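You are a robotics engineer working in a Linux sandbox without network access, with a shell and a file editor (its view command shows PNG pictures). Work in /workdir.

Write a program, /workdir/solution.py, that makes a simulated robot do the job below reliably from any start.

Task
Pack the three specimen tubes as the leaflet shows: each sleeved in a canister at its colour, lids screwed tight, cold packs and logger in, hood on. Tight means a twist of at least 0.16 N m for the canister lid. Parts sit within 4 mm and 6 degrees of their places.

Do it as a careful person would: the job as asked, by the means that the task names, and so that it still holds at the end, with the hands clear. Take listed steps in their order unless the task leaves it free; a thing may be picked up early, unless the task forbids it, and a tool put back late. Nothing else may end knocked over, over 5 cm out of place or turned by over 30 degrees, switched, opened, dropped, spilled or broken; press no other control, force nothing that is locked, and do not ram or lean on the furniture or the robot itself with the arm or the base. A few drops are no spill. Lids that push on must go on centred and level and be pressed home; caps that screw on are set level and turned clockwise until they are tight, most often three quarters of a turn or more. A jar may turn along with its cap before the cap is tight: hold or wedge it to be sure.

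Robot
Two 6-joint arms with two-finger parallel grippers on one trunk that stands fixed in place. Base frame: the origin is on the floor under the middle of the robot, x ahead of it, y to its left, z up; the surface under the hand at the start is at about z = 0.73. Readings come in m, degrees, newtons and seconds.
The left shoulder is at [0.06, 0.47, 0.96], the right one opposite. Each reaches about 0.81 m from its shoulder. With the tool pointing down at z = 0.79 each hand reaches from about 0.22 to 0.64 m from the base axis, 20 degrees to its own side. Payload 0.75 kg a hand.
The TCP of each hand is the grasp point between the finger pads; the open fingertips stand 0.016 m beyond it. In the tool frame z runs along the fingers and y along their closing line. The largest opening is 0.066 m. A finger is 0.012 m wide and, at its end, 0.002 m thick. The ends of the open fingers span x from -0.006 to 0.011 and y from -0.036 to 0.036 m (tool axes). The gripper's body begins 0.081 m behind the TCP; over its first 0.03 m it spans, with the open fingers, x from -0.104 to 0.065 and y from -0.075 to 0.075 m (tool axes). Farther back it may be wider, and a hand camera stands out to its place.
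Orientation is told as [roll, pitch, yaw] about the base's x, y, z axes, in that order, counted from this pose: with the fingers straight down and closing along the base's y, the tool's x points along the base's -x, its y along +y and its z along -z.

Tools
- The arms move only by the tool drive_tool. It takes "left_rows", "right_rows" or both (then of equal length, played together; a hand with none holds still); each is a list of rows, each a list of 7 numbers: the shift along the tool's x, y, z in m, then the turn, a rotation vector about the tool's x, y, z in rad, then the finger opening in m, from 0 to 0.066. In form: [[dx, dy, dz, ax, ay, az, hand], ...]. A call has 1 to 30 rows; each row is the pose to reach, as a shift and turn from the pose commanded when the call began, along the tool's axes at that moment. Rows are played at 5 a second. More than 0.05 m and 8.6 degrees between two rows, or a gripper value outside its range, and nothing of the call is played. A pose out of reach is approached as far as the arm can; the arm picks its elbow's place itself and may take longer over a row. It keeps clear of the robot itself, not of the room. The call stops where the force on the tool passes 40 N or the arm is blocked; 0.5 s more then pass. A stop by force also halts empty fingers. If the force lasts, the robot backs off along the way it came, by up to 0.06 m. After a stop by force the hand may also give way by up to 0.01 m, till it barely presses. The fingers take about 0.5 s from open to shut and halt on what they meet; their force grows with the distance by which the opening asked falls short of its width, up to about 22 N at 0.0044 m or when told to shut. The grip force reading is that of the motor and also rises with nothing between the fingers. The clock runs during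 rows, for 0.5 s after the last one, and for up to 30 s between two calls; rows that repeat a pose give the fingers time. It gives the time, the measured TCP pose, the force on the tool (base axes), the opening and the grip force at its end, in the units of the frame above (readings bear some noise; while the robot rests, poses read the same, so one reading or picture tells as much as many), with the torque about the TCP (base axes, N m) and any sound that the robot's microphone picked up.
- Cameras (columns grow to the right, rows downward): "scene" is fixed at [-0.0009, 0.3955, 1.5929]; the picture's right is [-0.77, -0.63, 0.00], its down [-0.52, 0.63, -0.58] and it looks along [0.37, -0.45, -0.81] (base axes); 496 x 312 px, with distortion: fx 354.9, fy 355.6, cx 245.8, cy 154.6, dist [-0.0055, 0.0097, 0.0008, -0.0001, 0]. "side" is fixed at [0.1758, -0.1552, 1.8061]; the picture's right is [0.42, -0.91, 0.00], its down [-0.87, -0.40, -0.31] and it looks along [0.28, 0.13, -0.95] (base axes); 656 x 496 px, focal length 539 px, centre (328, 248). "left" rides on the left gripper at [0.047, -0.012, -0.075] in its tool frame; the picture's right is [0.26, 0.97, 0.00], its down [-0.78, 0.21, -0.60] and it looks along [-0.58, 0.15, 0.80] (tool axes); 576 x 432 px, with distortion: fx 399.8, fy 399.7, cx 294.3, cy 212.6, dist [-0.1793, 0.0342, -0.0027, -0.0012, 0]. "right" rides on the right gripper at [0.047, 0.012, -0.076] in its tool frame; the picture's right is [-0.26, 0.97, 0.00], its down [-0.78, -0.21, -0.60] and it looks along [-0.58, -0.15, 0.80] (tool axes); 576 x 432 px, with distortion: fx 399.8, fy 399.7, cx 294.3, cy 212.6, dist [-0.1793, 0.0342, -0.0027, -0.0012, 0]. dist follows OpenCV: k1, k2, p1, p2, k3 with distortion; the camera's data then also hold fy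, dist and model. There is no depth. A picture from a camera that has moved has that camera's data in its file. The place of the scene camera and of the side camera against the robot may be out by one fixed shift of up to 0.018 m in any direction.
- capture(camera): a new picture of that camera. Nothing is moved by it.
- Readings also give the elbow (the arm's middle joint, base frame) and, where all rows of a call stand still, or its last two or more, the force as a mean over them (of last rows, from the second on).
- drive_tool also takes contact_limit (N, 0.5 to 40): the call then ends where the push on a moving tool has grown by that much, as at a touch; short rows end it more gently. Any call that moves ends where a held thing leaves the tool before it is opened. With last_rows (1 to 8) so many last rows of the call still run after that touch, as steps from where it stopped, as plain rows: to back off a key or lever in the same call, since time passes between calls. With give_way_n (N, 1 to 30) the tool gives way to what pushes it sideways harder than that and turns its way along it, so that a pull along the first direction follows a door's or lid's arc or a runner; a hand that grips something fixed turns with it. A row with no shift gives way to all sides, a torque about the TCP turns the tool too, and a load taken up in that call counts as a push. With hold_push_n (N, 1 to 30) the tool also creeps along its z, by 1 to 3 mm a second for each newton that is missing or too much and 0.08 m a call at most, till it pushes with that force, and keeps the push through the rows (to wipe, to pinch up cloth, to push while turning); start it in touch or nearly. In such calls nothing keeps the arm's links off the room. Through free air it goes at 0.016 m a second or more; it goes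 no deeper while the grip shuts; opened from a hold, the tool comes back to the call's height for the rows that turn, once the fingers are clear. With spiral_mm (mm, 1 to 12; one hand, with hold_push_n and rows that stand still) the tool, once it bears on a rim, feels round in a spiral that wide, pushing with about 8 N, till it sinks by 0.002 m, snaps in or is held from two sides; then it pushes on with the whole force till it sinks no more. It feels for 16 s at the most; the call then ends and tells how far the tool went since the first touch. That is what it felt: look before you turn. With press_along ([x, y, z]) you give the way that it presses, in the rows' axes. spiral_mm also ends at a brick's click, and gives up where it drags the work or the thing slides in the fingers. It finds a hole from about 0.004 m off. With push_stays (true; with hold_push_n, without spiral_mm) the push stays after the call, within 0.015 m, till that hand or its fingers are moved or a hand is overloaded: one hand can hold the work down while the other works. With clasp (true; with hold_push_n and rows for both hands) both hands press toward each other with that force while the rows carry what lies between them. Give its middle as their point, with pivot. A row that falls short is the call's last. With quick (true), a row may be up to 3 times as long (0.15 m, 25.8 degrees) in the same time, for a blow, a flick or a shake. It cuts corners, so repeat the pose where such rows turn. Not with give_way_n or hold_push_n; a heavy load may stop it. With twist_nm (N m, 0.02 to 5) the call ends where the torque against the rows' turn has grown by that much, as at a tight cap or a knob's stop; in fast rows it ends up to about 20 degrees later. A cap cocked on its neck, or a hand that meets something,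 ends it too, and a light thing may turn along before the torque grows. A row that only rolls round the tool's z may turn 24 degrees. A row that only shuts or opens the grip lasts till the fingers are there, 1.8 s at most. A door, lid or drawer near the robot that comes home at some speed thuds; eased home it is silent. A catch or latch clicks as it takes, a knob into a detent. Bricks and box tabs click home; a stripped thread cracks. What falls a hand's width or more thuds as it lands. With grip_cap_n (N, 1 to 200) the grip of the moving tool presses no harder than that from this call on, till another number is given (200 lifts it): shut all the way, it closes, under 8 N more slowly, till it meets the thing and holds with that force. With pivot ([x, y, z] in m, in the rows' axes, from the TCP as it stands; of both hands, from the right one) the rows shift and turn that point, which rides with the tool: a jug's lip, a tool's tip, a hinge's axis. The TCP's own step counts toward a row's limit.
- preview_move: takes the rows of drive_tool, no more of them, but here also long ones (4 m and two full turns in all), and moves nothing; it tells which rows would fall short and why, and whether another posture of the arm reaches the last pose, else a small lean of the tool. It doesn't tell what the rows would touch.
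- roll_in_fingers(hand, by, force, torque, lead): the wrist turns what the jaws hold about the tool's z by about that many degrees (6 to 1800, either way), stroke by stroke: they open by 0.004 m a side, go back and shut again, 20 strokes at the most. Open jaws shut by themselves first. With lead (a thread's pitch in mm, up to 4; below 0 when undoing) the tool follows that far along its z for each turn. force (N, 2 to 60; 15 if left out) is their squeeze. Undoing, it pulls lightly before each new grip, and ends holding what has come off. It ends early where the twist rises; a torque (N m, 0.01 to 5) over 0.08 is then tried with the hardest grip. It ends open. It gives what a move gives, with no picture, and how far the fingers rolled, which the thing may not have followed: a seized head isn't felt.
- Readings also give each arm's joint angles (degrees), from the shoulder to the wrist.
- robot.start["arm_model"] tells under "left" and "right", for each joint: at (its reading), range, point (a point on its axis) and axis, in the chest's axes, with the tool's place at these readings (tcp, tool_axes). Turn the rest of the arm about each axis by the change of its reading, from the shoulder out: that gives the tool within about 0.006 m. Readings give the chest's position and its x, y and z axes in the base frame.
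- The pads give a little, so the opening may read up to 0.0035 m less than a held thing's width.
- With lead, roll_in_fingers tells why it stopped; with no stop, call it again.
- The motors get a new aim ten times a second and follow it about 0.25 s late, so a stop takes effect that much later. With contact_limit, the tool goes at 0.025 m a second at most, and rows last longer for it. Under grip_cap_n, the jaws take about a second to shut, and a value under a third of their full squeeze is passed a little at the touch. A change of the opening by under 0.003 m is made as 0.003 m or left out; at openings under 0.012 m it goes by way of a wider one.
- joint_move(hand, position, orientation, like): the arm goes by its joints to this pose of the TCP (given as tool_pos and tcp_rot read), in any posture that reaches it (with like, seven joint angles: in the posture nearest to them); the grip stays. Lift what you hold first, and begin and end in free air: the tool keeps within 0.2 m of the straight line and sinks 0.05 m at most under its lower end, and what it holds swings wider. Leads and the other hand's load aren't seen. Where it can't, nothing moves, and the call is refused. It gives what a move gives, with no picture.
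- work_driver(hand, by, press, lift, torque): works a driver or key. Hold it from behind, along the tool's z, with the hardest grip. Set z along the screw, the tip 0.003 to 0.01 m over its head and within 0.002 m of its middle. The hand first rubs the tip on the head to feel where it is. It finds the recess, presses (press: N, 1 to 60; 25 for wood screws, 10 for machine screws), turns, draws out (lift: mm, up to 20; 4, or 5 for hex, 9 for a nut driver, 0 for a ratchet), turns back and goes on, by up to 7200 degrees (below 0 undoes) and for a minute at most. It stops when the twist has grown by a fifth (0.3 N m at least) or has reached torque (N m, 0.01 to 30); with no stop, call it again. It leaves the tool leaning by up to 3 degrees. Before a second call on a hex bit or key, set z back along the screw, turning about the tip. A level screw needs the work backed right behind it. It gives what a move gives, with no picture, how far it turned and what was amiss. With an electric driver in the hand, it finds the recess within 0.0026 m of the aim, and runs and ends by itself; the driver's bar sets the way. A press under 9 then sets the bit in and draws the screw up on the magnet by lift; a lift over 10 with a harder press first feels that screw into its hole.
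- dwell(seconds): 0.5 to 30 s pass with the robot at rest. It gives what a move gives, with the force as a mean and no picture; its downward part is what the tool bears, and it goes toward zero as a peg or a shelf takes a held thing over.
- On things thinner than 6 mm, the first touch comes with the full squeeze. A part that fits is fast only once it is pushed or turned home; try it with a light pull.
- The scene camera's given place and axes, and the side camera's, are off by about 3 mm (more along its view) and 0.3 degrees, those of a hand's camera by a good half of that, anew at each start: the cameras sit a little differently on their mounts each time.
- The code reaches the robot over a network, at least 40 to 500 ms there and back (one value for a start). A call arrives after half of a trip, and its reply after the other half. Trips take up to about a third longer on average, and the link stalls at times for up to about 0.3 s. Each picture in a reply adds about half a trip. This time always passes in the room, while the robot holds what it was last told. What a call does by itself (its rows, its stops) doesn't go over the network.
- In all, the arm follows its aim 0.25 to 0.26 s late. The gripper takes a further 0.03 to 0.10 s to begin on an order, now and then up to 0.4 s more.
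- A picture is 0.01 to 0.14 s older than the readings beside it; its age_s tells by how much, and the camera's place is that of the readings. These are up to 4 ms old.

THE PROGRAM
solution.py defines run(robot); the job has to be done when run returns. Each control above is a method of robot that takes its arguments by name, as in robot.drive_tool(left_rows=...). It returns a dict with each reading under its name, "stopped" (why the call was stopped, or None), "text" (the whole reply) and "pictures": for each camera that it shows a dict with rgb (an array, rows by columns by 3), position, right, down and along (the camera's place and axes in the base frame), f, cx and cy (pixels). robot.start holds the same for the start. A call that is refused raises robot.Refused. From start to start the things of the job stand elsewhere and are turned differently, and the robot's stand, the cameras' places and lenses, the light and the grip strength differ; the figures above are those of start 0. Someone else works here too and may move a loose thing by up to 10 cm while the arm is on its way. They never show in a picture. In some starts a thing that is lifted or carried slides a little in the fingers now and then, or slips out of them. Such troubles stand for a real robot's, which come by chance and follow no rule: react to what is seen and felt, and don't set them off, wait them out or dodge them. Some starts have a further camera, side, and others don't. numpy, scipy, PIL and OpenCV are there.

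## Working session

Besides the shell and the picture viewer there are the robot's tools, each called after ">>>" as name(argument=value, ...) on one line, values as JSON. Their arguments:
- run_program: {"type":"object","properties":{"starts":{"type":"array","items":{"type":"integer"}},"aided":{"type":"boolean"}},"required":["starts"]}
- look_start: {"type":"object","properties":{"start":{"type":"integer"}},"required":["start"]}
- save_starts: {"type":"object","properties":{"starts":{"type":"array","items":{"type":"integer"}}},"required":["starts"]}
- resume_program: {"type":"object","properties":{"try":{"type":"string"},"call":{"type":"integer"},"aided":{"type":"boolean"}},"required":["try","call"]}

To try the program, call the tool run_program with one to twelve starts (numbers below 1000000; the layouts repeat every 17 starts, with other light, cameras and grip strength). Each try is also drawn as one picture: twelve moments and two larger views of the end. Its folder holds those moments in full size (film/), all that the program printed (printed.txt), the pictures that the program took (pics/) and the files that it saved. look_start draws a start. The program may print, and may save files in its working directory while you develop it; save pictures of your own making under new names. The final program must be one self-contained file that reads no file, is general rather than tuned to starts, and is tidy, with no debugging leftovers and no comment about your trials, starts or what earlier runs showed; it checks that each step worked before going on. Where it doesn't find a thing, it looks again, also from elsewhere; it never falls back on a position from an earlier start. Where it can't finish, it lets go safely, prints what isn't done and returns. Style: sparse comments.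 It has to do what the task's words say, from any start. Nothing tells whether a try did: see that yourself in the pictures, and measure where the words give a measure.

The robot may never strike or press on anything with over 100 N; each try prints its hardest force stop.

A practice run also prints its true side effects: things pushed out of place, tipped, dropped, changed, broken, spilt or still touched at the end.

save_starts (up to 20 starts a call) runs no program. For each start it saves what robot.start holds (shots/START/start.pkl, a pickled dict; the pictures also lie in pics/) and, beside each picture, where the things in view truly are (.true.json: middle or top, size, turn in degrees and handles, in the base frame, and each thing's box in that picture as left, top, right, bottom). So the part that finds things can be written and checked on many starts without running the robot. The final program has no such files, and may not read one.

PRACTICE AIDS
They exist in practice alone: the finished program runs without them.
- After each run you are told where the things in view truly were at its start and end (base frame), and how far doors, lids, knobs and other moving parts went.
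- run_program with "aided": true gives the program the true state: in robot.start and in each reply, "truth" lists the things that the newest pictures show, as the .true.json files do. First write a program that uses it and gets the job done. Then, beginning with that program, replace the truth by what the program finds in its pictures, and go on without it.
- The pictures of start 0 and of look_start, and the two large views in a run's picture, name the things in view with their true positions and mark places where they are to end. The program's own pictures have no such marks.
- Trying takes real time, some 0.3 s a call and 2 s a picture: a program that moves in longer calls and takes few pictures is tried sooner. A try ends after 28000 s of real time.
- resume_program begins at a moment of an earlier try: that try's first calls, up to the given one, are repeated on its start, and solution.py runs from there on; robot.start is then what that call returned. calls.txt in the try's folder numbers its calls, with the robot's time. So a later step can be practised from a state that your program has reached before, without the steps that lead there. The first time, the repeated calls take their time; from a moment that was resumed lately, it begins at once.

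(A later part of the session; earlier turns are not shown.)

```bash
cd /workdir && sed -n 301,560p src/e_see.py
```

```text
                leant = turned(shifted(T, (0.004 - ground(top)) * EZ), top, rot(np.cross(EZ, outward) * 13 * DEG))
                found += [self.judge(kind, leant @ pose(R=rz(yaw * DEG)), pics)
                          for yaw in ((0, 30, 60) if kind is CANISTER and T[2, 2] > 0.5 else (0,))]
        return max(found, key=lambda j: j[0])

    def stencil(self, kind, up):
        """Pairs of points across the edges of a resting part as seen from above, their tones and their height."""
        key = (kind.name, tuple(up))
        if key not in self.stencils:
            above = Picture(dict(rgb=np.zeros((400, 400, 3)), f=1200, cx=200, cy=200, position=EZ,
                                 right=EX, down=-EY, along=-EZ))
            part = Part(kind, resting(kind, up))
            outline = Outline(above, [part, Body(MAT.shape, pose(-MAT_TOP * MM * EZ), 0.0)], [part], 3.0)
            outline.keep(norm(outline.pts[:, :2]) < 0.06)
            outline.keep(np.linspace(0, len(outline) - 1, 24).astype(int))
            across = outline.normal[:, None] * (1, -1) * vec(-2.5, 2.5)[:, None] * MM
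            self.stencils[key] = (outline.pts[:, None, :2] + across, outline.sides, outline.inner,
                                  np.median(outline.pts[:, 2]))
        return self.stencils[key]

    def unexplained(self, pic):
        """A mask of the picture that is low on known edges and parts, and nil where something is in the way."""
        bodies = self.bodies(pic)
        uv = grid(np.arange(3, pic.h, 6), np.arange(3, pic.w, 6))[:, ::-1]
        who = trace(bodies, pic.T[:3, 3], pic.rays(uv))[2]
        worth = np.array([0 if b.slop is None else 50 if b in self.parts else 100 for b in bodies] + [100], np.uint8)
        mask = cv2.resize(worth[who].reshape(pic.h // 6, -1), (pic.w, pic.h), interpolation=cv2.INTER_NEAREST)
        for u, v in Outline(pic, bodies, self.fixtures, 4.0).uv:
            cv2.circle(mask, (round(u), round(v)), 3, 50, -1)
        return mask

    def seeds(self, kind, up, pic, box, floor):
        """Scores and rough poses at which a picture may show a part that rests this way up."""
        pts, tones, inner, height = self.stencil(kind, up)
        cell, rim = 0.002, 33
        xs, ys = (np.arange(a - rim * cell, b + rim * cell, cell) for a, b in box.T)
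        uv, shade = overhead(pic, xs, ys, floor + height)
        worth, shade = (pic.sample(uv, pic.mask) * pic.within(uv)).ravel() / 100, shade.reshape(-1, 3)
        distinct, which = np.unique(tones.reshape(-1, 3).round(1) * inner.reshape(-1, 1), axis=0, return_inverse=True)
        like = np.array([likeness(shade, t) ** 0.5 if t.any() else np.ones(len(shade)) for t in distinct], np.float32)
        which = which.reshape(-1, 2)
        cells = grid(np.arange(rim, len(xs) - rim), np.arange(rim, len(ys) - rim)) @ (len(ys), 1)
        cells = cells[pic.within(uv).ravel()[cells]]

        def scores(at, steps, picked):
            total = 0.0
            for (i, j), (a, b) in zip(steps[picked], which[picked]):
                edge = np.minimum(norm(shade[at + i] - shade[at + j]) / 0.35, 1)
                total = total + like[a, at + i] * like[b, at + j] * edge * np.minimum(worth[at + i], worth[at + j])
            return total / len(steps[picked])

        found = []
        for yaw in np.arange(0, 1 if kind.round and up[2] else 90 if kind is CANISTER and up[2] else 180, 7.5) * DEG:
            steps = np.round(pts @ rz(yaw)[:2, :2].T / cell).astype(int) @ (len(ys), 1)
            colour = sum(like[a, cells + i] * like[b, cells + j] * worth[cells + i]
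                         for (i, j), (a, b) in zip(steps[::4], which[::4]))
            best = cells[colour > 1.5]
            best = best[np.argsort(-scores(best, steps, slice(1, None, 4)))[:400]]
            score = scores(best, steps, slice(None))
            for k in np.argsort(-score)[:40]:
                xy = vec(xs[best[k] // len(ys)], ys[best[k] % len(ys)])
                if score[k] > 0.25 and abs(ground(xy) - floor) < 0.01:
                    found.append((score[k], xy, yaw, up))
        return found

    def relief(self, xs, ys, without=()):
        """Heights of what is known to stand on a grid."""
        sky = vec(xs.mean(), ys.mean(), 30)
        rays = unit(grid(xs, ys, [0]) - sky)
        bodies = [b for b in self.fixtures + [p for p in self.parts if not p.holder] if b not in without]
        return np.maximum(sky[2] + rays[:, 2] * trace(bodies, sky, rays)[0], 0).reshape(len(xs), -1)

    def evened(self, pic):
        """A copy of a picture without shadows and colour cast, with coarse maps of the known tones and depths."""
        uv = grid(np.arange(1.5, pic.h, 4), np.arange(1.5, pic.w, 4))[:, ::-1]
        far, colour, who = trace(self.bodies(pic), pic.T[:3, 3], pic.rays(uv))
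        seen = tone(cv2.resize(pic.rgb, (pic.w // 4, pic.h // 4), interpolation=cv2.INTER_AREA))
        on = (who >= 0).reshape(*seen.shape[:2], 1)
        even, cast = copy.copy(pic), 0.0
        even.known, even.far = np.where(on, tone(colour).reshape(seen.shape), seen), far.reshape(seen.shape[:2])
        for reach in (20, 8, 8):
            trust = on * likeness(seen - cast, even.known)[..., None] ** 2
            sums = cv2.GaussianBlur(np.dstack([trust * (seen - even.known), trust]), (0, 0), reach)
            cast = (sums[..., :3] + 0.05 * cast) / (sums[..., 3:] + 0.05)
        gain = cv2.resize(np.exp(-cast @ np.linalg.inv(TONE_AXES).T), (pic.w, pic.h))
        even.rgb = np.clip((pic.rgb + 20.0) * gain - 20, 0, 255).astype(np.uint8)
        return even

    def surprise(self, kind, pic):
        """Coarse maps of how much better than what is known each solid of a kind explains an evened picture."""
        seen = tone(cv2.resize(pic.rgb, pic.far.shape[::-1], interpolation=cv2.INTER_AREA))
        like = np.array([np.maximum(likeness(seen, tone(s.top)), likeness(seen, tone(s.wall)))
                         for s in kind.shape.solids])
        return np.log((like + 0.05) / (likeness(seen, pic.known) + 0.05))

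    def rummage(self, kind, pics, box):
        """Rough poses at which the pictures may show a part that has tumbled and leans on something."""
        rng, cell, size = np.random.default_rng(0), 0.003, kind.shape.hi
        xs, ys = (np.arange(a - 0.09, b + 0.09, cell) for a, b in box.T)
        reliefs = cv2.erode(self.relief(xs, ys, RACKS), np.ones((5, 5))), cv2.dilate(self.relief(xs, ys), None)
        surprises = [self.surprise(kind, pic) for pic in pics]
        core = grid((-0.8, 0, 0.8), (-0.8, 0, 0.8), np.linspace(-0.9, 0.9, 5))
        core[:, :2] *= np.where(core[:, :2].all(1) & kind.round, 0.7, 1)[:, None]
        core *= size
        solid = np.argmin([s.distance(core) for s in kind.shape.solids], 0)

        def rate(T):
            """Sets poses down, and tells how much of the pictures each explains."""
            T[:, :2, 3] = np.clip(T[:, :2, 3], *box)
            pts = apply(T, 1.15 * core)
            i, j = np.moveaxis(np.round((pts[..., :2] - (xs[0], ys[0])) / cell).astype(int), -1, 0)
            low, high = ((relief[i, j] - pts[..., 2]).max(1) for relief in reliefs)
            T[:, 2, 3] += np.clip(0, low - 0.002, high + 0.004)
            pts, total = apply(T, core), 0.0
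            for pic, maps in zip(pics, surprises):
                uv, eye = pic.project(pts), pic.T[:3, 3]
                u, v = np.moveaxis(np.clip(uv, 0, (pic.w - 1, pic.h - 1)).astype(int) // 4, -1, 0)
                shown = pic.within(uv) & (norm(pts - eye) < pic.far[v, u] + 0.012)
                area = np.abs(unit(T[:, :3, 3] - eye)[:, None] @ T[:, :3, :3])[:, 0] @ unit(1 / size)
                total = total + area ** 0.5 * (maps[solid, v, u] * shown).mean(1)
            return total

        def scatter(T, count, shift, turn):
            T = T[rng.integers(len(T), size=count)]
            turns = Rotation.from_rotvec(rng.normal(0, turn * DEG, (count, 3))).as_matrix()
            return pose(T[:, :3, 3] + rng.normal(0, shift * MM, (count, 3)), turns @ T[:, :3, :3])

        places = grid(*(np.arange(a, b + 0.001, 0.005) for a, b in box.T), (0.01, 0.035))
        batches = 6 + len(places) // 800
        rough = scatter(pose(places), 4000 * batches, 4, 150)
        scores, found = np.concatenate([rate(batch) for batch in np.split(rough, batches)]), []
        outlines = np.abs(rough[:, :3, :3] * size) @ np.ones(3)
        for _ in range(10):
            k = scores.argmax()
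            near = (norm(rough[:, :3, 3] - rough[k, :3, 3]) < 0.015) & (norm(outlines - outlines[k]) < 0.012)
            T, score = rough[near], scores[near]
            for keep, shift, turn in ((8, 4, 15), (25, 3, 10), (15, 2, 6), (8, 1, 3)):
                T = scatter(T[np.argsort(-score)[:keep]], 600, shift, turn)
                score = rate(T)
            found.append((score.max(), T[score.argmax()]))
            scores[near] = -np.inf
        note('rummage', kind.name, [(round(score, 2), show(T)) for score, T in found])  #dev
        return [T for score, T in found if score > max(0.1, 0.5 * max(f[0] for f in found))]

    def hunt_tumbled(self, kind, pics, box):
        """Adds a part that shows in the pictures in any pose at all."""
        def judged(T, doubt):
            part = Part(kind, T)
            self.fit(part, pics, doubt)
            merit = self.strict_merit(part, pics)
            corners = apply(part.T, kind.shape.corners)
            sunk = np.max(np.minimum(ground(corners), MAT_TOP * MM) - corners[:, 2])
            note('  tumbled', round(merit, 2), part.seen, show(part.T), round(sunk / MM))  #dev
            return merit * (not self.overlaps(part)) * np.interp(sunk / MM, (1.5, 6), (1, 0.75)), part

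        pics = [self.evened(pic) for pic in pics]
        for pic in pics:
            pic.mask = self.unexplained(pic)
        found = sorted((judged(T, 3 * LOOSE) for T in self.rummage(kind, pics, np.clip(box, *ON_TABLE))),
                       key=lambda j: -j[0])
        found += [judged(T, LOOSE) for _, part in found[:2] for T in part.T @ FLIPS[1:2 if kind.round else 4]]
        for part in self.adopt(found, 1, least=0.42):
            part.vague = True
            return [part]
        return []

    def overlaps(self, part, nest=()):
        core = apply(part.T, np.vstack([part.kind.skin * 0.6, np.zeros(3)]))
        solid = np.min([hole.distance(core) for hole in self.tray.shape.holes], 0) > 0
        buried = part.kind is not HOOD and np.any(solid & (clearance(core[:, None], 0.0, [self.tray]) < 0))
        return buried or clearance(core, 0.0, [p for p in self.parts if p is not part and p not in nest]) < 0

    def adopt(self, judged, count, nest=(), least=0.38):
        found = []
        for merit, part in sorted(judged, key=lambda j: -j[0]):
            if merit > least and len(found) < count and not self.overlaps(part, nest):
                self.parts.append(part)
                found.append(part)
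                part.merit = merit
                part.vague = merit < 0.45 or (len(part.odds) > 0 and part.T[2, 2] < 0.9)
        return found

    def hunt(self, kind, count, pics, ups, box=ZONE):
        """Adds up to count parts of a kind that show in the pictures, resting one of these ways up."""
        box, on_tray = np.clip(box, *ON_TABLE), np.clip(box, (-0.08, -0.12), (0.08, 0.12))
        seeds = []
        for pic in pics:
            pic.mask = self.unexplained(pic)
            for up, (area, floor) in itertools.product(ups, ((box, 4 * MM), (on_tray, TRAY_TOP * MM))):
                seeds += self.seeds(kind, up, pic, area, floor)
        tried, judged = [], []
        for score, xy, yaw, up in sorted(seeds, key=lambda seed: -seed[0]):
            if len(tried) >= 3 * count + 2 * len(ups):
                break
            T = pose(np.r_[xy, ground(xy)], rz(yaw)) @ resting(kind, up)
            if any(u is up and norm(xy - at) < 0.02 for at, u in tried) or self.overlaps(Part(kind, T)):
                continue
            tried.append((xy, up))
            merit, part = self.judge_tilted(kind, T, pics)
            if merit > 0.15 and kind is not HOOD and (not up[2] or len(kind.turns) == 1):
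                turns = [self.judge(kind, nudged(part.T, angle * DEG * np.eye(6)[5]), pics)
                         for angle in ((90, 180, 270) if kind is LID else (180,))]
                note('  flip', round(merit, 2), [round(m, 2) for m, _ in turns])  #dev
                merit, part = max((merit, part), *turns, key=lambda j: j[0])
            judged.append((merit, part))
            note('seed', kind.name, up, round(score, 2), round(merit, 2), show(part.T))  #dev
        for pic in pics:
            pic.mask = None
        return self.adopt(judged, count)

    def hunt_at_home(self, kind, count, pics):
        places = [pose((x * MM, y * MM, RACK_FLOOR * MM + kind.half), ACROSS) for x, y in HOMES.get(kind, [])]
        judged = [self.judge(kind, T, pics) for T in places]
        note('homes', kind.name, [(round(m, 2), round(self.colour_match(p, pics), 2)) for m, p in judged])  #dev
        return self.adopt([(merit, part) for (merit, part), T in zip(judged, places)
                           if norm(part.at - T[:3, 3]) < 4 * MM and self.cap_colour(part, pics)], count)

    def hunt_below(self, lost, pics):
        """Adds a lost part again if it has dropped straight down, or into the place that it was meant for."""
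        kind, found = lost.kind, []
        floor = lost.kind.height(lost.T) + MAT_TOP * MM
        starts = [pose(np.r_[lost.at[:2], z], lost.T[:3, :3]) for z in np.arange(floor, lost.at[2] + 0.006, 0.008)[:12]]
        nest = [p for p in self.parts if p.placed and p.kind is not kind]
        for T in starts + ([lost.goal.seated(lost)] if lost.goal else []):
            part = Part(kind, T)
            merit = self.strict_merit(part, pics)
            holders = self.fixtures + [p for p in self.parts if not p.holder]
            if clearance(apply(part.T, kind.skin), 0.0, holders) < 3 * MM:
                found.append((merit, part))
        note('below', kind.name, [round(m, 2) for m, _ in found])  #dev
        return self.adopt(found, 1, nest, 0.55 if kind is HOOD else 0.38)

    def reconsider(self, part, pics):
        """Adds a part again as it best fits new pictures, whichever way up that is; None if they do not show it."""
        kind, box = part.kind, part.at[:2] + [[-0.03], [0.03]]
        nest = [p for p in self.parts if p.placed and p.kind is not kind]
        least = 0.28 if self.merit(part, pics, LOOSE) > 0.5 else 0.38
        merit, known = self.strict_merit(part, pics), list(self.parts)
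        rivals = [(merit + 0.05, part)] + [(p.merit, p) for p in self.hunt(kind, 1, pics, kind.ups, box)]
        self.parts = list(known)
        if max(merit for merit, _ in rivals) < 0.5:
            even = [self.evened(pic) for pic in pics]
            rivals = [(self.strict_merit(p, even) + 0.03, p) for _, p in rivals]
            rivals += [(p.merit, p) for p in self.hunt_tumbled(kind, pics, box)]
            self.parts = known
        note('  reconsider', [(show(p.T), round(m, 2)) for m, p in rivals])  #dev
        return next(iter(self.adopt(rivals, 1, nest, least)), None)

    def cap_colour(self, part, pics):
        """Whether a tube's cap has the colour of its kind; true of other parts."""
        return part.kind not in TUBES.values() or part.kind is max(
            TUBES.values(), key=lambda kind: self.colour_match(Part(kind, part.T), pics))
```

```bash
cd /workdir && cat src/f_plan.py
```

```text
# ---------------------------------------------------------------- planning

HOVER = 0.014
PLAY = vec(7, 3.5) * MM
STROKE_STEP, STROKE_LIFT = 6 * DEG, 0.035


def over(x):
    return np.maximum(x, 0) ** 2


def strain(q):
    """How awkward joint angles are; inf for none."""
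    a = q / DEG
    cost = (0.5 * over((-48 - a[..., 2]) / 8) + over((28 - a[..., 4]) / 15) + over((a[..., 4] - 100) / 12)
            + 0.6 * (a[..., 3] / 100) ** 2 + (a[..., 5] / 130) ** 4
            + 7 * over(1 - np.minimum(q - Q_LOW, Q_HIGH - q) / Q_RESERVE).sum(-1))
    return np.where(np.isnan(cost), np.inf, cost)


class Goal:
    """Where a part is to sit: on the mat, or sunk by depth into the tray or another part.

    It is guided over the last stretch, snug, and may be let go up to drop above its seat.
    """

    def __init__(self, T, depth=0.0, drop=0.0, inside=None, lean=False, snug=None):
        self.T, self.depth, self.drop, self.inside, self.lean = T, depth, drop, inside, lean
        self.snug = depth if snug is None else snug
        self.anchor = inside and inside.T

    def mouth(self, kind):
        return apply(self.T, (self.snug - kind.half) * EZ)

    def drift(self, kind):
        """How far the mouth of the hole has moved since the goal was set."""
        if not self.inside:
            return np.zeros(3)
        return (apply(self.inside.T @ inv(self.anchor), self.mouth(kind)) - self.mouth(kind)) * (1, 1, 0)

    def seated(self, part):
        """The seated pose that is nearest to the part's own."""
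        poses = self.T @ part.kind.turns
        return shifted(poses[np.argmax(poses[:, :3, 0] @ part.T[:3, 0])], self.drift(part.kind))

    def offset(self, part):
        """How far a part is beside and above its seat, and its angle to it."""
        d = gap(part.T, self.seated(part))
        angle = between(part.T[:3, 2], EZ) if part.kind.round else norm(d[3:])
        return norm(d[:2]), d[2], angle

    def holds(self, part):
        beside, above, angle = self.offset(part)
        return beside < 4 * MM and abs(above) < 3 * MM and angle < 5.5 * DEG

    def way_out(self, T):
        return T[..., :3, 2] if self.lean else EZ

    def variants(self, kind):
        """Poses at which the part may be let go, how far above its seat they are and what that costs."""
        found = [(self.T, 0.0, 0.0)]
        for angle in (-3, -5, -7, -9, -11, -13, 3, 5, 7, 9, 11, 13) * self.lean:
            rise = self.depth - min(0.02, 0.005 + 0.0013 / math.tan(abs(angle) * DEG))
            mouth = apply(self.T, (self.depth - kind.half - 0.008) * EZ)
            T = turned(shifted(self.T, rise * EZ), mouth, rot(self.T[:3, 0] * angle * DEG))
            found.append((T, rise, 2 + abs(angle) / 2))
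        poses, rises, costs = (np.repeat(column, len(kind.turns), 0) for column in map(np.array, zip(*found)))
        return poses @ np.tile(kind.turns, (len(found), 1, 1)), rises, costs


class Way:
    """One way for an arm to hold a part at a pose."""

    def __init__(self, arm, grip, width, T, opening, goal=None, rise=0.0):
        self.arm, self.grip, self.width, self.T, self.opening = arm, grip, width, T, opening
        self.goal, self.rise = goal, rise


class Ways:
    """For each grip the cheapest way to take a part at a goal or to leave it there.

    floor is a lower bound on each grip's cost, exact once check has tested that grip for collisions.
    slack is how much closer than usual the fingers may come to other things.
    """

    def __init__(self, arm, kind, goal, obstacles, slack, grips=None, extra=0.0):
        self.arm, self.goal, self.obstacles, self.slack = arm, goal, obstacles, slack
        self.grips, self.widths, costs = grips or (kind.grips, kind.widths, kind.costs / 2)
        self.poses, self.rises, pose_costs = goal.variants(kind)
        tilt = between(np.einsum('vij,gj->gvi', self.poses[:, :3, :3], self.grips[:, :3, 2]), -EZ)
        self.costs = np.full(tilt.shape, np.inf)
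        g, v = np.nonzero(tilt < 78 * DEG)
        tools = self.poses[v] @ self.grips[g]
        cost = strain(arm.solve(tools))
        fine = cost < np.inf
        g, v, tools, cost = g[fine], v[fine], tools[fine], cost[fine]
        lifted = shifted(tools, (goal.depth + HOVER - self.rises[v])[:, None] * goal.way_out(self.poses[v]))
        cost = np.maximum(cost, np.maximum(strain(arm.solve(lifted)), strain(arm.solve(backed(tools, 0.04)))))
        self.costs[g, v] = cost + 0.6 * (tilt[g, v] / (45 * DEG)) ** 2 + costs[g] + pose_costs[v] + extra
        self.floor = self.costs.min(1)
        self.best = {}

    def check(self, g):
        self.floor[g], self.best[g] = np.inf, None
        openings = np.minimum(self.widths[g] + 2 * PLAY, FULL_OPEN)
        drops = np.arange(0, self.goal.drop + 1e-6, 0.004)
        order = np.argsort(self.costs[g])
        for batch in np.array_split(order, len(order) // 4 + 1):
            batch = batch[self.costs[g, batch] < self.floor[g]]
            if not len(batch):
                break
            poses = self.poses[batch, None]
            poses = shifted(poses, drops[:, None] * self.goal.way_out(poses))
            q = self.arm.solve(poses @ self.grips[g])
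            shut = clearance(apply(poses @ self.grips[g], finger_points(self.widths[g])), 0.0, self.obstacles, 0.01)
            for k, opening in enumerate(openings):
                room = np.minimum(shut, clearance(*self.arm.spheres(q, opening), self.obstacles, 0.01))
                room = np.nan_to_num(room + self.slack) / MM
                cost = self.costs[g, batch, None] + drops / 0.012 + over((6 - room) / 4) + 0.5 * k
                cost[(room < 1.2) | np.isnan(q[..., 0]) | (self.rises[batch, None] * drops > 0)] = np.inf
                i, j = np.unravel_index(cost.argmin(), cost.shape)
                if cost[i, j] < self.floor[g]:
                    self.floor[g] = cost[i, j]
                    self.best[g] = Way(self.arm, self.grips[g], self.widths[g], poses[i, j], opening, self.goal,
                                       self.rises[batch[i]] + drops[j])
                if self.floor[g] < self.costs[g, batch[0]] + 0.5:
                    break


class InHand:
    """Stands in for the Ways to take a part that an arm already holds."""

    def __init__(self, arm):
        self.arm, self.floor, self.grips = arm, np.zeros(1), inv(arm.hold)[None]
        self.best = {0: Way(arm, inv(arm.hold), arm.width, None, min(arm.width + 0.014, FULL_OPEN))}


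def cheapest(tables, bound=np.inf, barred=()):
    """The cost and the ways of the grip that suits all tables best, if that costs less than bound."""
    while True:
        total = sum(table.floor for table in tables)
        total[list(barred)] = np.inf
        g = int(total.argmin())
        if total[g] >= bound:
            return np.inf, None, None
        unchecked = [table for table in tables if g not in table.best]
        if not unchecked:
            return total[g], [table.best[g] for table in tables], g
        unchecked[0].check(g)


def alike(grips, grip):
    return (norm(grips[:, :3, 3] - grip[:3, 3]) < 0.007) & (norm(grips[:, :3, 1:3] - grip[:3, 1:3]).max(1) < 0.15)


def ranked(table, count, bound):
    """The cheapest ways that differ clearly from each other, with their costs."""
    found, barred = [], []
    while len(found) < count:
        cost, ways, _ = cheapest([table], bound, barred)
        if ways is None:
            break
        found.append((cost, ways[0]))
        barred += list(np.flatnonzero(alike(table.grips, ways[0].grip)))
    return found


class Plan:
    """How to take a part, and then either where to leave it or how to pass it to the other hand."""

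    def __init__(self, cost=np.inf, take=None, leave=None, meet=None):
        self.cost, self.take, self.leave, self.meet = cost, take, leave, meet


class Planner:
    def __init__(self, sight, arms):
        self.sight, self.arms = sight, arms
        self.unseen = [Body(slab(ZONE[:, 0] / MM, ZONE[:, 1] / MM, 0, 135, SLATE))]
        self.slack = 0.0

    def obstacles(self, *without):
        room = self.sight.fixtures + [LEAFLET] + [Body(PEDESTAL, arm.base) for arm in self.arms]
        return [b for b in room + self.sight.parts + self.unseen if b not in without]

    def where_it_is(self, part):
        """The goal that describes a resting part: depth is how far it has to rise to be free."""
        rises = np.arange(0.01, 0.1, 0.004)
        holders = self.sight.fixtures + [p for p in self.sight.parts if p.placed and p is not part]
        room = clearance(apply(shifted(part.T, rises[:, None] * EZ), part.kind.skin), 0.0, holders)
        return Goal(part.T, rises[np.argmax(room > 0.006)] - 0.004)

    def spots(self, part):
        """Free places on the mat to stand a part on, the handiest for both arms first."""
        xy = grid(np.arange(-0.16, 0.11, 0.015), np.arange(-0.2, 0.33, 0.015))
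        room = clearance(np.c_[xy, np.full(len(xy), 0.021)][:, None], 0.0, self.obstacles(part, MAT, TABLE), 0.08)
        reach = np.max([norm(xy - arm.base[:2, 3]) for arm in self.arms], 0)
        cost = np.where(room > norm(part.shape.hi[:2]) + 0.008, reach - 1.5 * room, np.inf)
        for _ in range(4):
            k = cost.argmin()
            if cost[k] < np.inf:
                for yaw in [0] if part.kind.round else np.arange(0, 360 / len(part.kind.turns), 30) * DEG:
                    yield Goal(pose(np.r_[xy[k], MAT_TOP * MM + part.kind.half], rz(yaw)))
            cost[norm(xy - xy[k]) < 0.06] = np.inf

    def plan(self, part, goal, barred=()):
        """The cheapest start toward a goal: straight, by way of the mat, or from hand to hand."""
        kind = part.kind
        table = functools.partial(Ways, kind=kind, obstacles=self.obstacles(part), slack=min(self.slack, 0.004))
        arms = [part.holder] if part.holder else self.arms
        held = part.holder and (inv(part.holder.hold)[None], [part.holder.width], np.zeros(1))
        start = None if held else self.where_it_is(part)
        takes = {arm: InHand(arm) if held else table(arm, goal=start) for arm in arms}
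        for way in barred:
            if way.arm in takes and not held:
                near = alike(kind.grips, way.grip)
                takes[way.arm].costs[near] += 1
                takes[way.arm].floor[near] += 1
        finals = {arm: table(arm, goal=goal) for arm in self.arms}
        best = Plan()
        for arm in arms:
            final = table(arm, goal=goal, grips=held) if held else finals[arm]
            cost, ways, _ = cheapest([takes[arm], final], min(best.cost, 24))
            best = Plan(cost, *ways) if ways else best
        onward = {arm: [finals[arm]] for arm in self.arms}
        if best.cost > kind.detour + 1 and kind is not HOOD:
            for spot in self.spots(part) if kind.stands or (self.slack and not kind.round) else ():
                rest = min(cheapest([table(arm, goal=spot), finals[arm]], 12)[0] for arm in self.arms)
                if rest + kind.detour > best.cost:
                    continue
                for arm in arms:
                    leave = table(arm, goal=spot, grips=held, extra=rest + kind.detour)
                    cost, ways, _ = cheapest([takes[arm], leave], min(best.cost, 20))
                    best = Plan(cost, *ways) if ways else best
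                if len(onward[arms[0].other]) < 2 and rest < np.inf:
                    for arm in self.arms:
                        onward[arm].append(table(arm, goal=spot, extra=rest + kind.detour))
                if best.cost < rest + kind.detour + 1.2 < kind.detour + 4:
                    break
            for arm in arms:
                best = self.passing(kind, takes[arm], onward[arm.other], best)
        return best

    def passing(self, kind, takes, onward, best):
        """A plan that passes the part to the other hand, if there is one better than best."""
        toll = 3.0 if not kind.stands else 5.0
        gives = ranked(takes, 40, min(best.cost - toll, 8))
        if not gives:
            return best
        bound = min(best.cost - toll - gives[0][0], 22)
        gets = [found for table in onward for found in ranked(table, 40, bound)]
        giver = takes.arm
        pairs = sorted(((a + b + toll, give, get) for a, give in gives for b, get in gets), key=lambda p: p[0])
        tries = 0
        for cost, give, get in pairs:
            if cost > best.cost - 0.3 or tries > 12:
                break
            grips = kind.turns @ get.grip
            grips = grips[between(grips[:, :3, 2], give.grip[:3, 2]) > 60 * DEG]
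            if not len(grips) or norm(grips[:, :3, 3] - give.grip[:3, 3]).max() < 0.014:
                continue
            pts = apply(grips, np.vstack([finger_points(get.width), finger_points(get.width + 0.014), PALM]))
            room = clearance(pts, 0.0, [Body(gripper_shape(round(w, 3)), give.grip)
                                        for w in (give.width, give.opening)], 0.012) / MM
            if room.max() < 4.5:
                continue
            tries += 1
            awkward, T, k = self.meeting(giver, give.grip, grips[room >= 4.5], over((11 - room[room >= 4.5]) / 5))
            if cost + awkward < best.cost:
                meet = Way(giver.other, grips[room >= 4.5][k], get.width, T, get.width + 0.014)
                best = Plan(cost + awkward, give, meet=meet)
        return best

    def meeting(self, giver, grip, others, costs):
        """The handiest pose in the air for a part in one grip to be taken by one of the others."""
        middle = (giver.base[:3, 3] + giver.other.base[:3, 3]) / 2
        places = vec(middle[0], middle[1], 0) + grid((0.26, 0.33), (-0.06, 0, 0.06), (0.24,))
        R = leaning(*(grid(np.arange(-20, 141, 20) * -giver.side, np.arange(0, 111, 18), np.arange(-90, 91, 22.5))
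                      * DEG).T)
        tools = pose(places[:, None], R).reshape(-1, 4, 4)
        first = giver.solve(tools)
        handy = np.maximum(strain(first), strain(giver.solve(backed(tools, 0.06)))) < 2
        tools, first = tools[handy], first[handy]
        parts = tools @ inv(grip)
        taking = parts[:, None] @ others
        second = giver.other.solve(taking)
        cost = (strain(first)[:, None] + np.maximum(strain(second), strain(giver.other.solve(backed(taking, 0.07))))
                + costs + 0.15 * between(parts[:, :3, 2], EZ)[:, None] ** 2)
        for i, k in zip(*np.unravel_index(np.argsort(cost, None)[:30], cost.shape)):
            if cost[i, k] == np.inf:
                break
            room = [clearance(*arm.spheres(q, 0.04), self.obstacles(giver.part))
                    for arm, q in ((giver, first[i]), (giver.other, second[i, k]))]
            apart = clearance(giver.other.links(second[i, k]), LINK_RADII, giver.bodies(first[i], 0.04))
            if min(room) > 0.03 and apart > 0.02:
                return cost[i, k] / 2, parts[i], k
        return np.inf, None, None

    def raised(self, arm, q, rise):
        """A tool pose higher than at q, drawn in as far as the arm needs; None if there is none."""
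        T = shifted(arm.tool(q), rise * EZ)
        inward = unit((arm.base[:3, 3] - T[:3, 3]) * (1, 1, 0))
        found = shifted(T, np.arange(0, 1.5 * rise, 0.01)[:, None] * inward)
        found = found[strain(arm.solve(found)) < max(strain(q), 3) + 1]
        return found[0] if len(found) else None

    def route(self, arm, goal, margin=0.02):
        """Rows of joint angles on a free way to goal: straight up, across and straight down.

        None if there is no such way, or if the other arm is within a margin of the goal.
        """
        obstacles = self.obstacles(arm.part) + arm.other.bodies()
        load = (arm.hold, arm.part.kind) if arm.part else ()
        opening = arm.width if arm.part else max(arm.width, arm.opening)

        def room(q):
            return clearance(*arm.spheres(q, opening, *load), obstacles, 0.025)

        def exits(q, sideways):
            """Straight ways out from q, each with its cost and the room at its end."""
            here, start = room(q), arm.tool(q)
            ends = [(rise, self.raised(arm, q, rise)) for rise in (0.025, 0.05, 0.08, 0.12, 0.17, 0.23)]
            if sideways:
                ways = [-start[:3, 2], unit(EZ - start[:3, 2]), *unit(rz(np.arange(6) * 60 * DEG)[:, :, 0] + 0.3 * EZ)]
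                ends += [(2 * length, shifted(start, length * way)) for way in ways for length in (0.05, 0.11)]
            found = [(0.0, q[None], here)]
            for cost, T in ends:
                rows = np.full((1, 6), np.nan) if T is None else arm.line(start, T, 0.02)
                rooms = room(rows) if not np.isnan(rows).any() else [-1]
                if min(rooms) > min(here - 0.002, 0.006):
                    found.append((cost, np.vstack([q, rows]), rooms[-1]))
            return found

        def free(a, b, near_a, near_b):
            q = np.linspace(a, b, 3 + int(np.abs(b - a) @ vec(50, 50, 35, 15, 18, 8)))
            at = arm.tool(q)[:, :3, 3]
            need = np.minimum(near_a - 0.002 + 0.2 * norm(at - at[0]), near_b - 0.002 + 0.2 * norm(at - at[-1]))
            return np.all(room(q) >= np.minimum(need, 0.02))

        if clearance(*arm.spheres(goal, opening, *load), arm.other.bodies(), margin) < margin:
            return None
        for sideways in (False, True):
            ups, downs = exits(arm.q, sideways), exits(goal, sideways)
            pairs = sorted(itertools.product(ups, downs), key=lambda p: sum(c - 6 * min(r, 0.015) for c, _, r in p))
            for (_, up, a), (_, down, b) in pairs[:80]:
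                if free(up[-1], down[-1], a, b):
                    return np.vstack([up[1:], arm.swing(up[-1], down[-1]), down[-2::-1]])
            vias = np.array([arm.home, self.tucked(arm, goal), self.tucked(arm, arm.q)])
            if sideways:
                scatter = np.random.default_rng(0).normal(0, 20 * DEG, (12, 1, 6))
                vias = np.clip((vias + scatter).reshape(-1, 6), Q_LOW + 0.1, Q_HIGH - 0.1)
            for via in vias[room(vias) > 0.02]:
                up = next((rows for _, rows, r in ups if free(rows[-1], via, r, 0.025)), None)
                down = up is not None and next((rows for _, rows, r in downs if free(via, rows[-1], 0.025, r)), False)
                if down is not False:
                    return np.vstack([up[1:], arm.swing(up[-1], via), arm.swing(via, down[-1]), down[-2::-1]])
        return None

    def tucked(self, arm, q):
        return np.r_[q[0], arm.home[1:3], q[3] / 2, (q[4] + arm.home[4]) / 2, q[5]]

    def way_back(self, arm, T, opening, part, shy=False):
        """A tool pose clear of a part, from which open fingers slide straight onto it to T."""
        found, up = [], unit(EZ - T[2, 1] * T[:3, 1])
        for share, length in itertools.product((0, 0.35, 0.7, 1), (0.065, 0.05, 0.035)):
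            back = unit(share * up - (1 - share) * T[:3, 2]) * length
            q = arm.solve(shifted(T, np.linspace(0.2, 1, 5)[:, None] * back))
            if not np.isnan(q).any():
                spheres = arm.spheres(q, opening)
                room = min(clearance(*spheres, self.obstacles(part), 0.01).min(),
                           clearance(*spheres, arm.other.bodies() * shy, 0.02).min() - 0.01)
                free = clearance(spheres[0][-1], spheres[1], [part], 0.015)
                found.append((share - 25 * length - 400 * room - 100 * free + 0.3 * strain(q[-1]), back))
        if not found:
            raise Setback(f'no room for the {arm.name} hand at the {part.kind.name}')
        return shifted(T, min(found, key=lambda f: f[0])[1])

    def stroke(self, lid):
        """An arm and its tool poses for the longest handy clockwise turn of a lid."""
        yaws = -np.arange(0, 2 * math.pi - 1e-6, STROKE_STEP)
        high = (np.abs(apply(LID.grips, vec(2, 0, 4) * MM)[:, 2] - 0.01) < 1e-6) & (LID.costs < 0.1)
        grips = LID.grips[high & (LID.grips[:, 2, 2] < -0.4)]
        tools = pose(lid.at, rz(yaws)) @ grips[:, None]
        runs = []
        for arm in self.arms:
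            q = arm.solve(tools)
            cost = np.maximum(strain(q), strain(arm.solve(shifted(tools, STROKE_LIFT * EZ))))
            fine = cost < 4
            fine[fine] = clearance(*arm.spheres(q[fine], 0.062), self.obstacles(lid), 0.01) > 3 * MM
            for g, start in zip(*np.nonzero(fine)):
                span = (start + np.arange(26)) % len(yaws)
                smooth = np.r_[True, np.abs(np.diff(q[g, span], axis=0)).max(1) < 20 * DEG]
                span = span[:np.argmin(np.r_[fine[g, span] & smooth, False])]
                price = 3 * between(grips[g, :3, 2], -EZ) + 0.5 * cost[g, span].mean() - len(span) / 4
                runs.append((price, arm, tools[g, span]))
        runs = [run for run in runs if len(run[2]) > 4]
        if not runs:
            raise Setback('no room to turn the lid')
        return min(runs, key=lambda run: run[0])[1:]

    def lay_down(self, arm):
        """A tool pose at which what the arm holds rests on a free place, upright if it can be."""
        part, behind = arm.part, -arm.hold[2, :3]
        ups = [EZ, -EZ, unit(behind * (1, 1, 0))] if part.kind.round else np.vstack([EYE, -EYE])
        rests = np.array([resting(part.kind, up) for up in ups if up @ behind > 0.2])
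        places = grid(np.arange(-0.17, 0.11, 0.025), np.arange(-0.4, 0.41, 0.025), [MAT_TOP * MM])
        poses = (pose(places[:, None], rz(np.arange(0, 360, 45) * DEG))[:, :, None] @ rests).reshape(-1, 4, 4)
        tools = poses @ inv(arm.hold)
        q = arm.solve(tools)
        cost = np.maximum(strain(q), strain(arm.solve(shifted(tools, 0.03 * EZ))))
        fine = np.flatnonzero(cost < 4)
        room = np.minimum(clearance(apply(poses[fine], part.kind.skin), 0.0, self.obstacles(part, MAT, TABLE)),
                          3 * clearance(*arm.spheres(q[fine], min(arm.width + 0.014, FULL_OPEN)), self.obstacles(part)))
        if not np.any(room > 0.004):
            raise Setback(f'no room to set the {part.kind.name} down')
        upright = poses[fine, 2, 2] * (0.06 if part.kind.stands or part.kind is HOOD else 0.02)
        merit = room + upright - 0.003 * cost[fine] - 0.03 * np.abs(poses[fine, 1, 3])
        return tools[fine[np.argmax(merit - (room <= 0.004))]]

    def poke(self, part, points, sides=(0,)):
        """An arm, its opening and tool poses that lead a fingertip through points; only the last touches the part.

        sides are the fingers that may do it: 0 for both of them shut, 1 or -1 for one of the open ones.
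        """
        R = leaning(*(grid(np.arange(-180, 180, 30), np.arange(0, 61, 10), np.arange(-180, 180, 15)) * DEG).T)
        found = []
        for arm, side in itertools.product(self.arms, sides):
            tools = pose(np.array(points) - (R @ (FINGERTIP + side * FULL_OPEN / 2 * EY))[:, None], R[:, None])
            q = arm.solve(tools)
            cost = strain(q).max(1) + 2 * between(R[:, :, 2], -EZ) ** 2
            best = np.argsort(cost)[:min(np.isfinite(cost).sum(), 700)]
            pts, radii = arm.spheres(q[best], abs(side) * FULL_OPEN)
            room = np.minimum(clearance(pts, radii, self.obstacles(part), 0.008).min(1),
                              clearance(pts[:, :-1], radii, [part], 0.008).min(1))
            found += [(cost[k] + over((0.008 - r) / 0.003), arm, abs(side) * FULL_OPEN, tools[k])
                      for k, r in zip(best, room) if r > 0.002]
        if not found:
            raise Setback(f'no room to push the {part.kind.name}')
        return min(found, key=lambda f: f[0])[1:]

    def slide_for(self, part):
        """The shift that a flat cold pack needs to lie level and back from the table's edge, or None."""
        if part.kind is not PACK or abs(part.T[2, 1]) < 0.9 or part.at[2] > 0.0155:
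            return None
        along, across = unit(part.T[:3, [0, 2]].T * (1, 1, 0))
        snug = (MAT_X[0] - MAT_BORDER) * MM - PACK.half
        if abs(across[0]) > 0.7 and part.at[0] < snug - 0.003:
            return across / across[0] * (snug + 0.002 - part.at[0])
        level = between(np.abs(part.T[:3, 1]), EZ) < 2 * DEG and part.at[2] < 0.011
        if level and (part.at[0] < snug + 0.004 or clearance(apply(part.T, PACK.skin), 0.0, [MAT]) > 0.004):
            return None
        flat = pose(np.r_[part.at[:2], 0.01], np.c_[along, np.cross(across, along), across])
        for length, way in itertools.product(np.arange(0.008, 0.05, 0.004), (across, -across, along, -along)):
            there = shifted(flat, length * way)
            if there[0, 3] > snug and clearance(apply(there, PACK.skin), 0.0, self.obstacles(part, TABLE)) > 0.008:
                return length * way
        return None

    def escape_for(self, part):
        """A shift that takes a flat cold pack away from the tall things round it, but not toward the table's edge."""
        shifts = 0.022 * unit(part.T[:3, [0, 2, 0, 2]].T * (1, 1, 0)) * vec(1, 1, -1, -1)[:, None]
        tall = [self.sight.tray] + [p for p in self.sight.parts if p is not part]
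        room = clearance((part.at + shifts + 0.02 * EZ)[:, None], 0.0, tall, 0.15)
        return shifts[np.argmax(room - 3 * np.maximum(-0.16 - part.at[0] - shifts[:, 0], 0))]

    def vantages(self, arm, target, taste, others=(), distances=(0.2, 0.25, 0.3, 0.36, 0.42)):
        """A few joint angles from which the hand's camera sees target; taste prices direction and distance."""
        outward = target - arm.base[:3, 3]
        turns = grid(np.arange(-75, 76, 15), np.arange(-40, 71, 10), np.arange(-75, 76, 25)) * DEG
        R = leaning(math.atan2(outward[1], outward[0]) + turns[:, 0], turns[:, 1], turns[:, 2])
        views = R @ arm.mount[:3, :3] @ unit(vec(0, -0.1, 1))
        far = np.array(distances)[:, None]
        eyes = target - far[..., None] * views
        q = arm.solve(pose(eyes - R @ arm.mount[:3, 3], R))
        cost = 0.5 * strain(q) + np.nan_to_num(taste(views, far, q) + 0.25 * norm(q - arm.q))
        camera = arm.tool() @ arm.mount
        to = target - camera[:3, 3]
        aimed = between(unit(to), camera[:3, :3] @ unit(vec(0, -0.15, 1))) < 17 * DEG
        cost = np.r_[cost.ravel(), taste(unit(to), norm(to), arm.q) - 0.5 if aimed else np.inf]
        q, eyes = np.vstack([q.reshape(-1, 6), arm.q]), np.vstack([eyes.reshape(-1, 3), camera[:3, 3]])
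        order = np.argsort(cost)[:min(np.isfinite(cost).sum(), 1500)]
        marks, given = target + grid(*[(-0.012, 0.012)] * 3), []
        for batch in np.array_split(order, len(order) // 20 + 1):
            room = clearance(*arm.spheres(q[batch], FULL_OPEN), self.obstacles() + list(others), 0.04)
            for k in batch[room > 0.032]:
                met = trace(list(others) + [LEAFLET] + [p for p in self.sight.parts if p.kind is HOOD and not p.holder
                                                        and norm(p.at[:2] - target[:2]) > 0.14],
                            eyes[k], unit(marks - eyes[k]))[0]
                if np.mean(met < norm(marks - eyes[k]) - 0.015) < 0.3 and all(norm(eyes[k] - e) > 0.05 for e in given):
                    yield arm.q if k == len(q) - 1 else q[k]
                    given.append(eyes[k])
                    if len(given) > 4:
                        return
```

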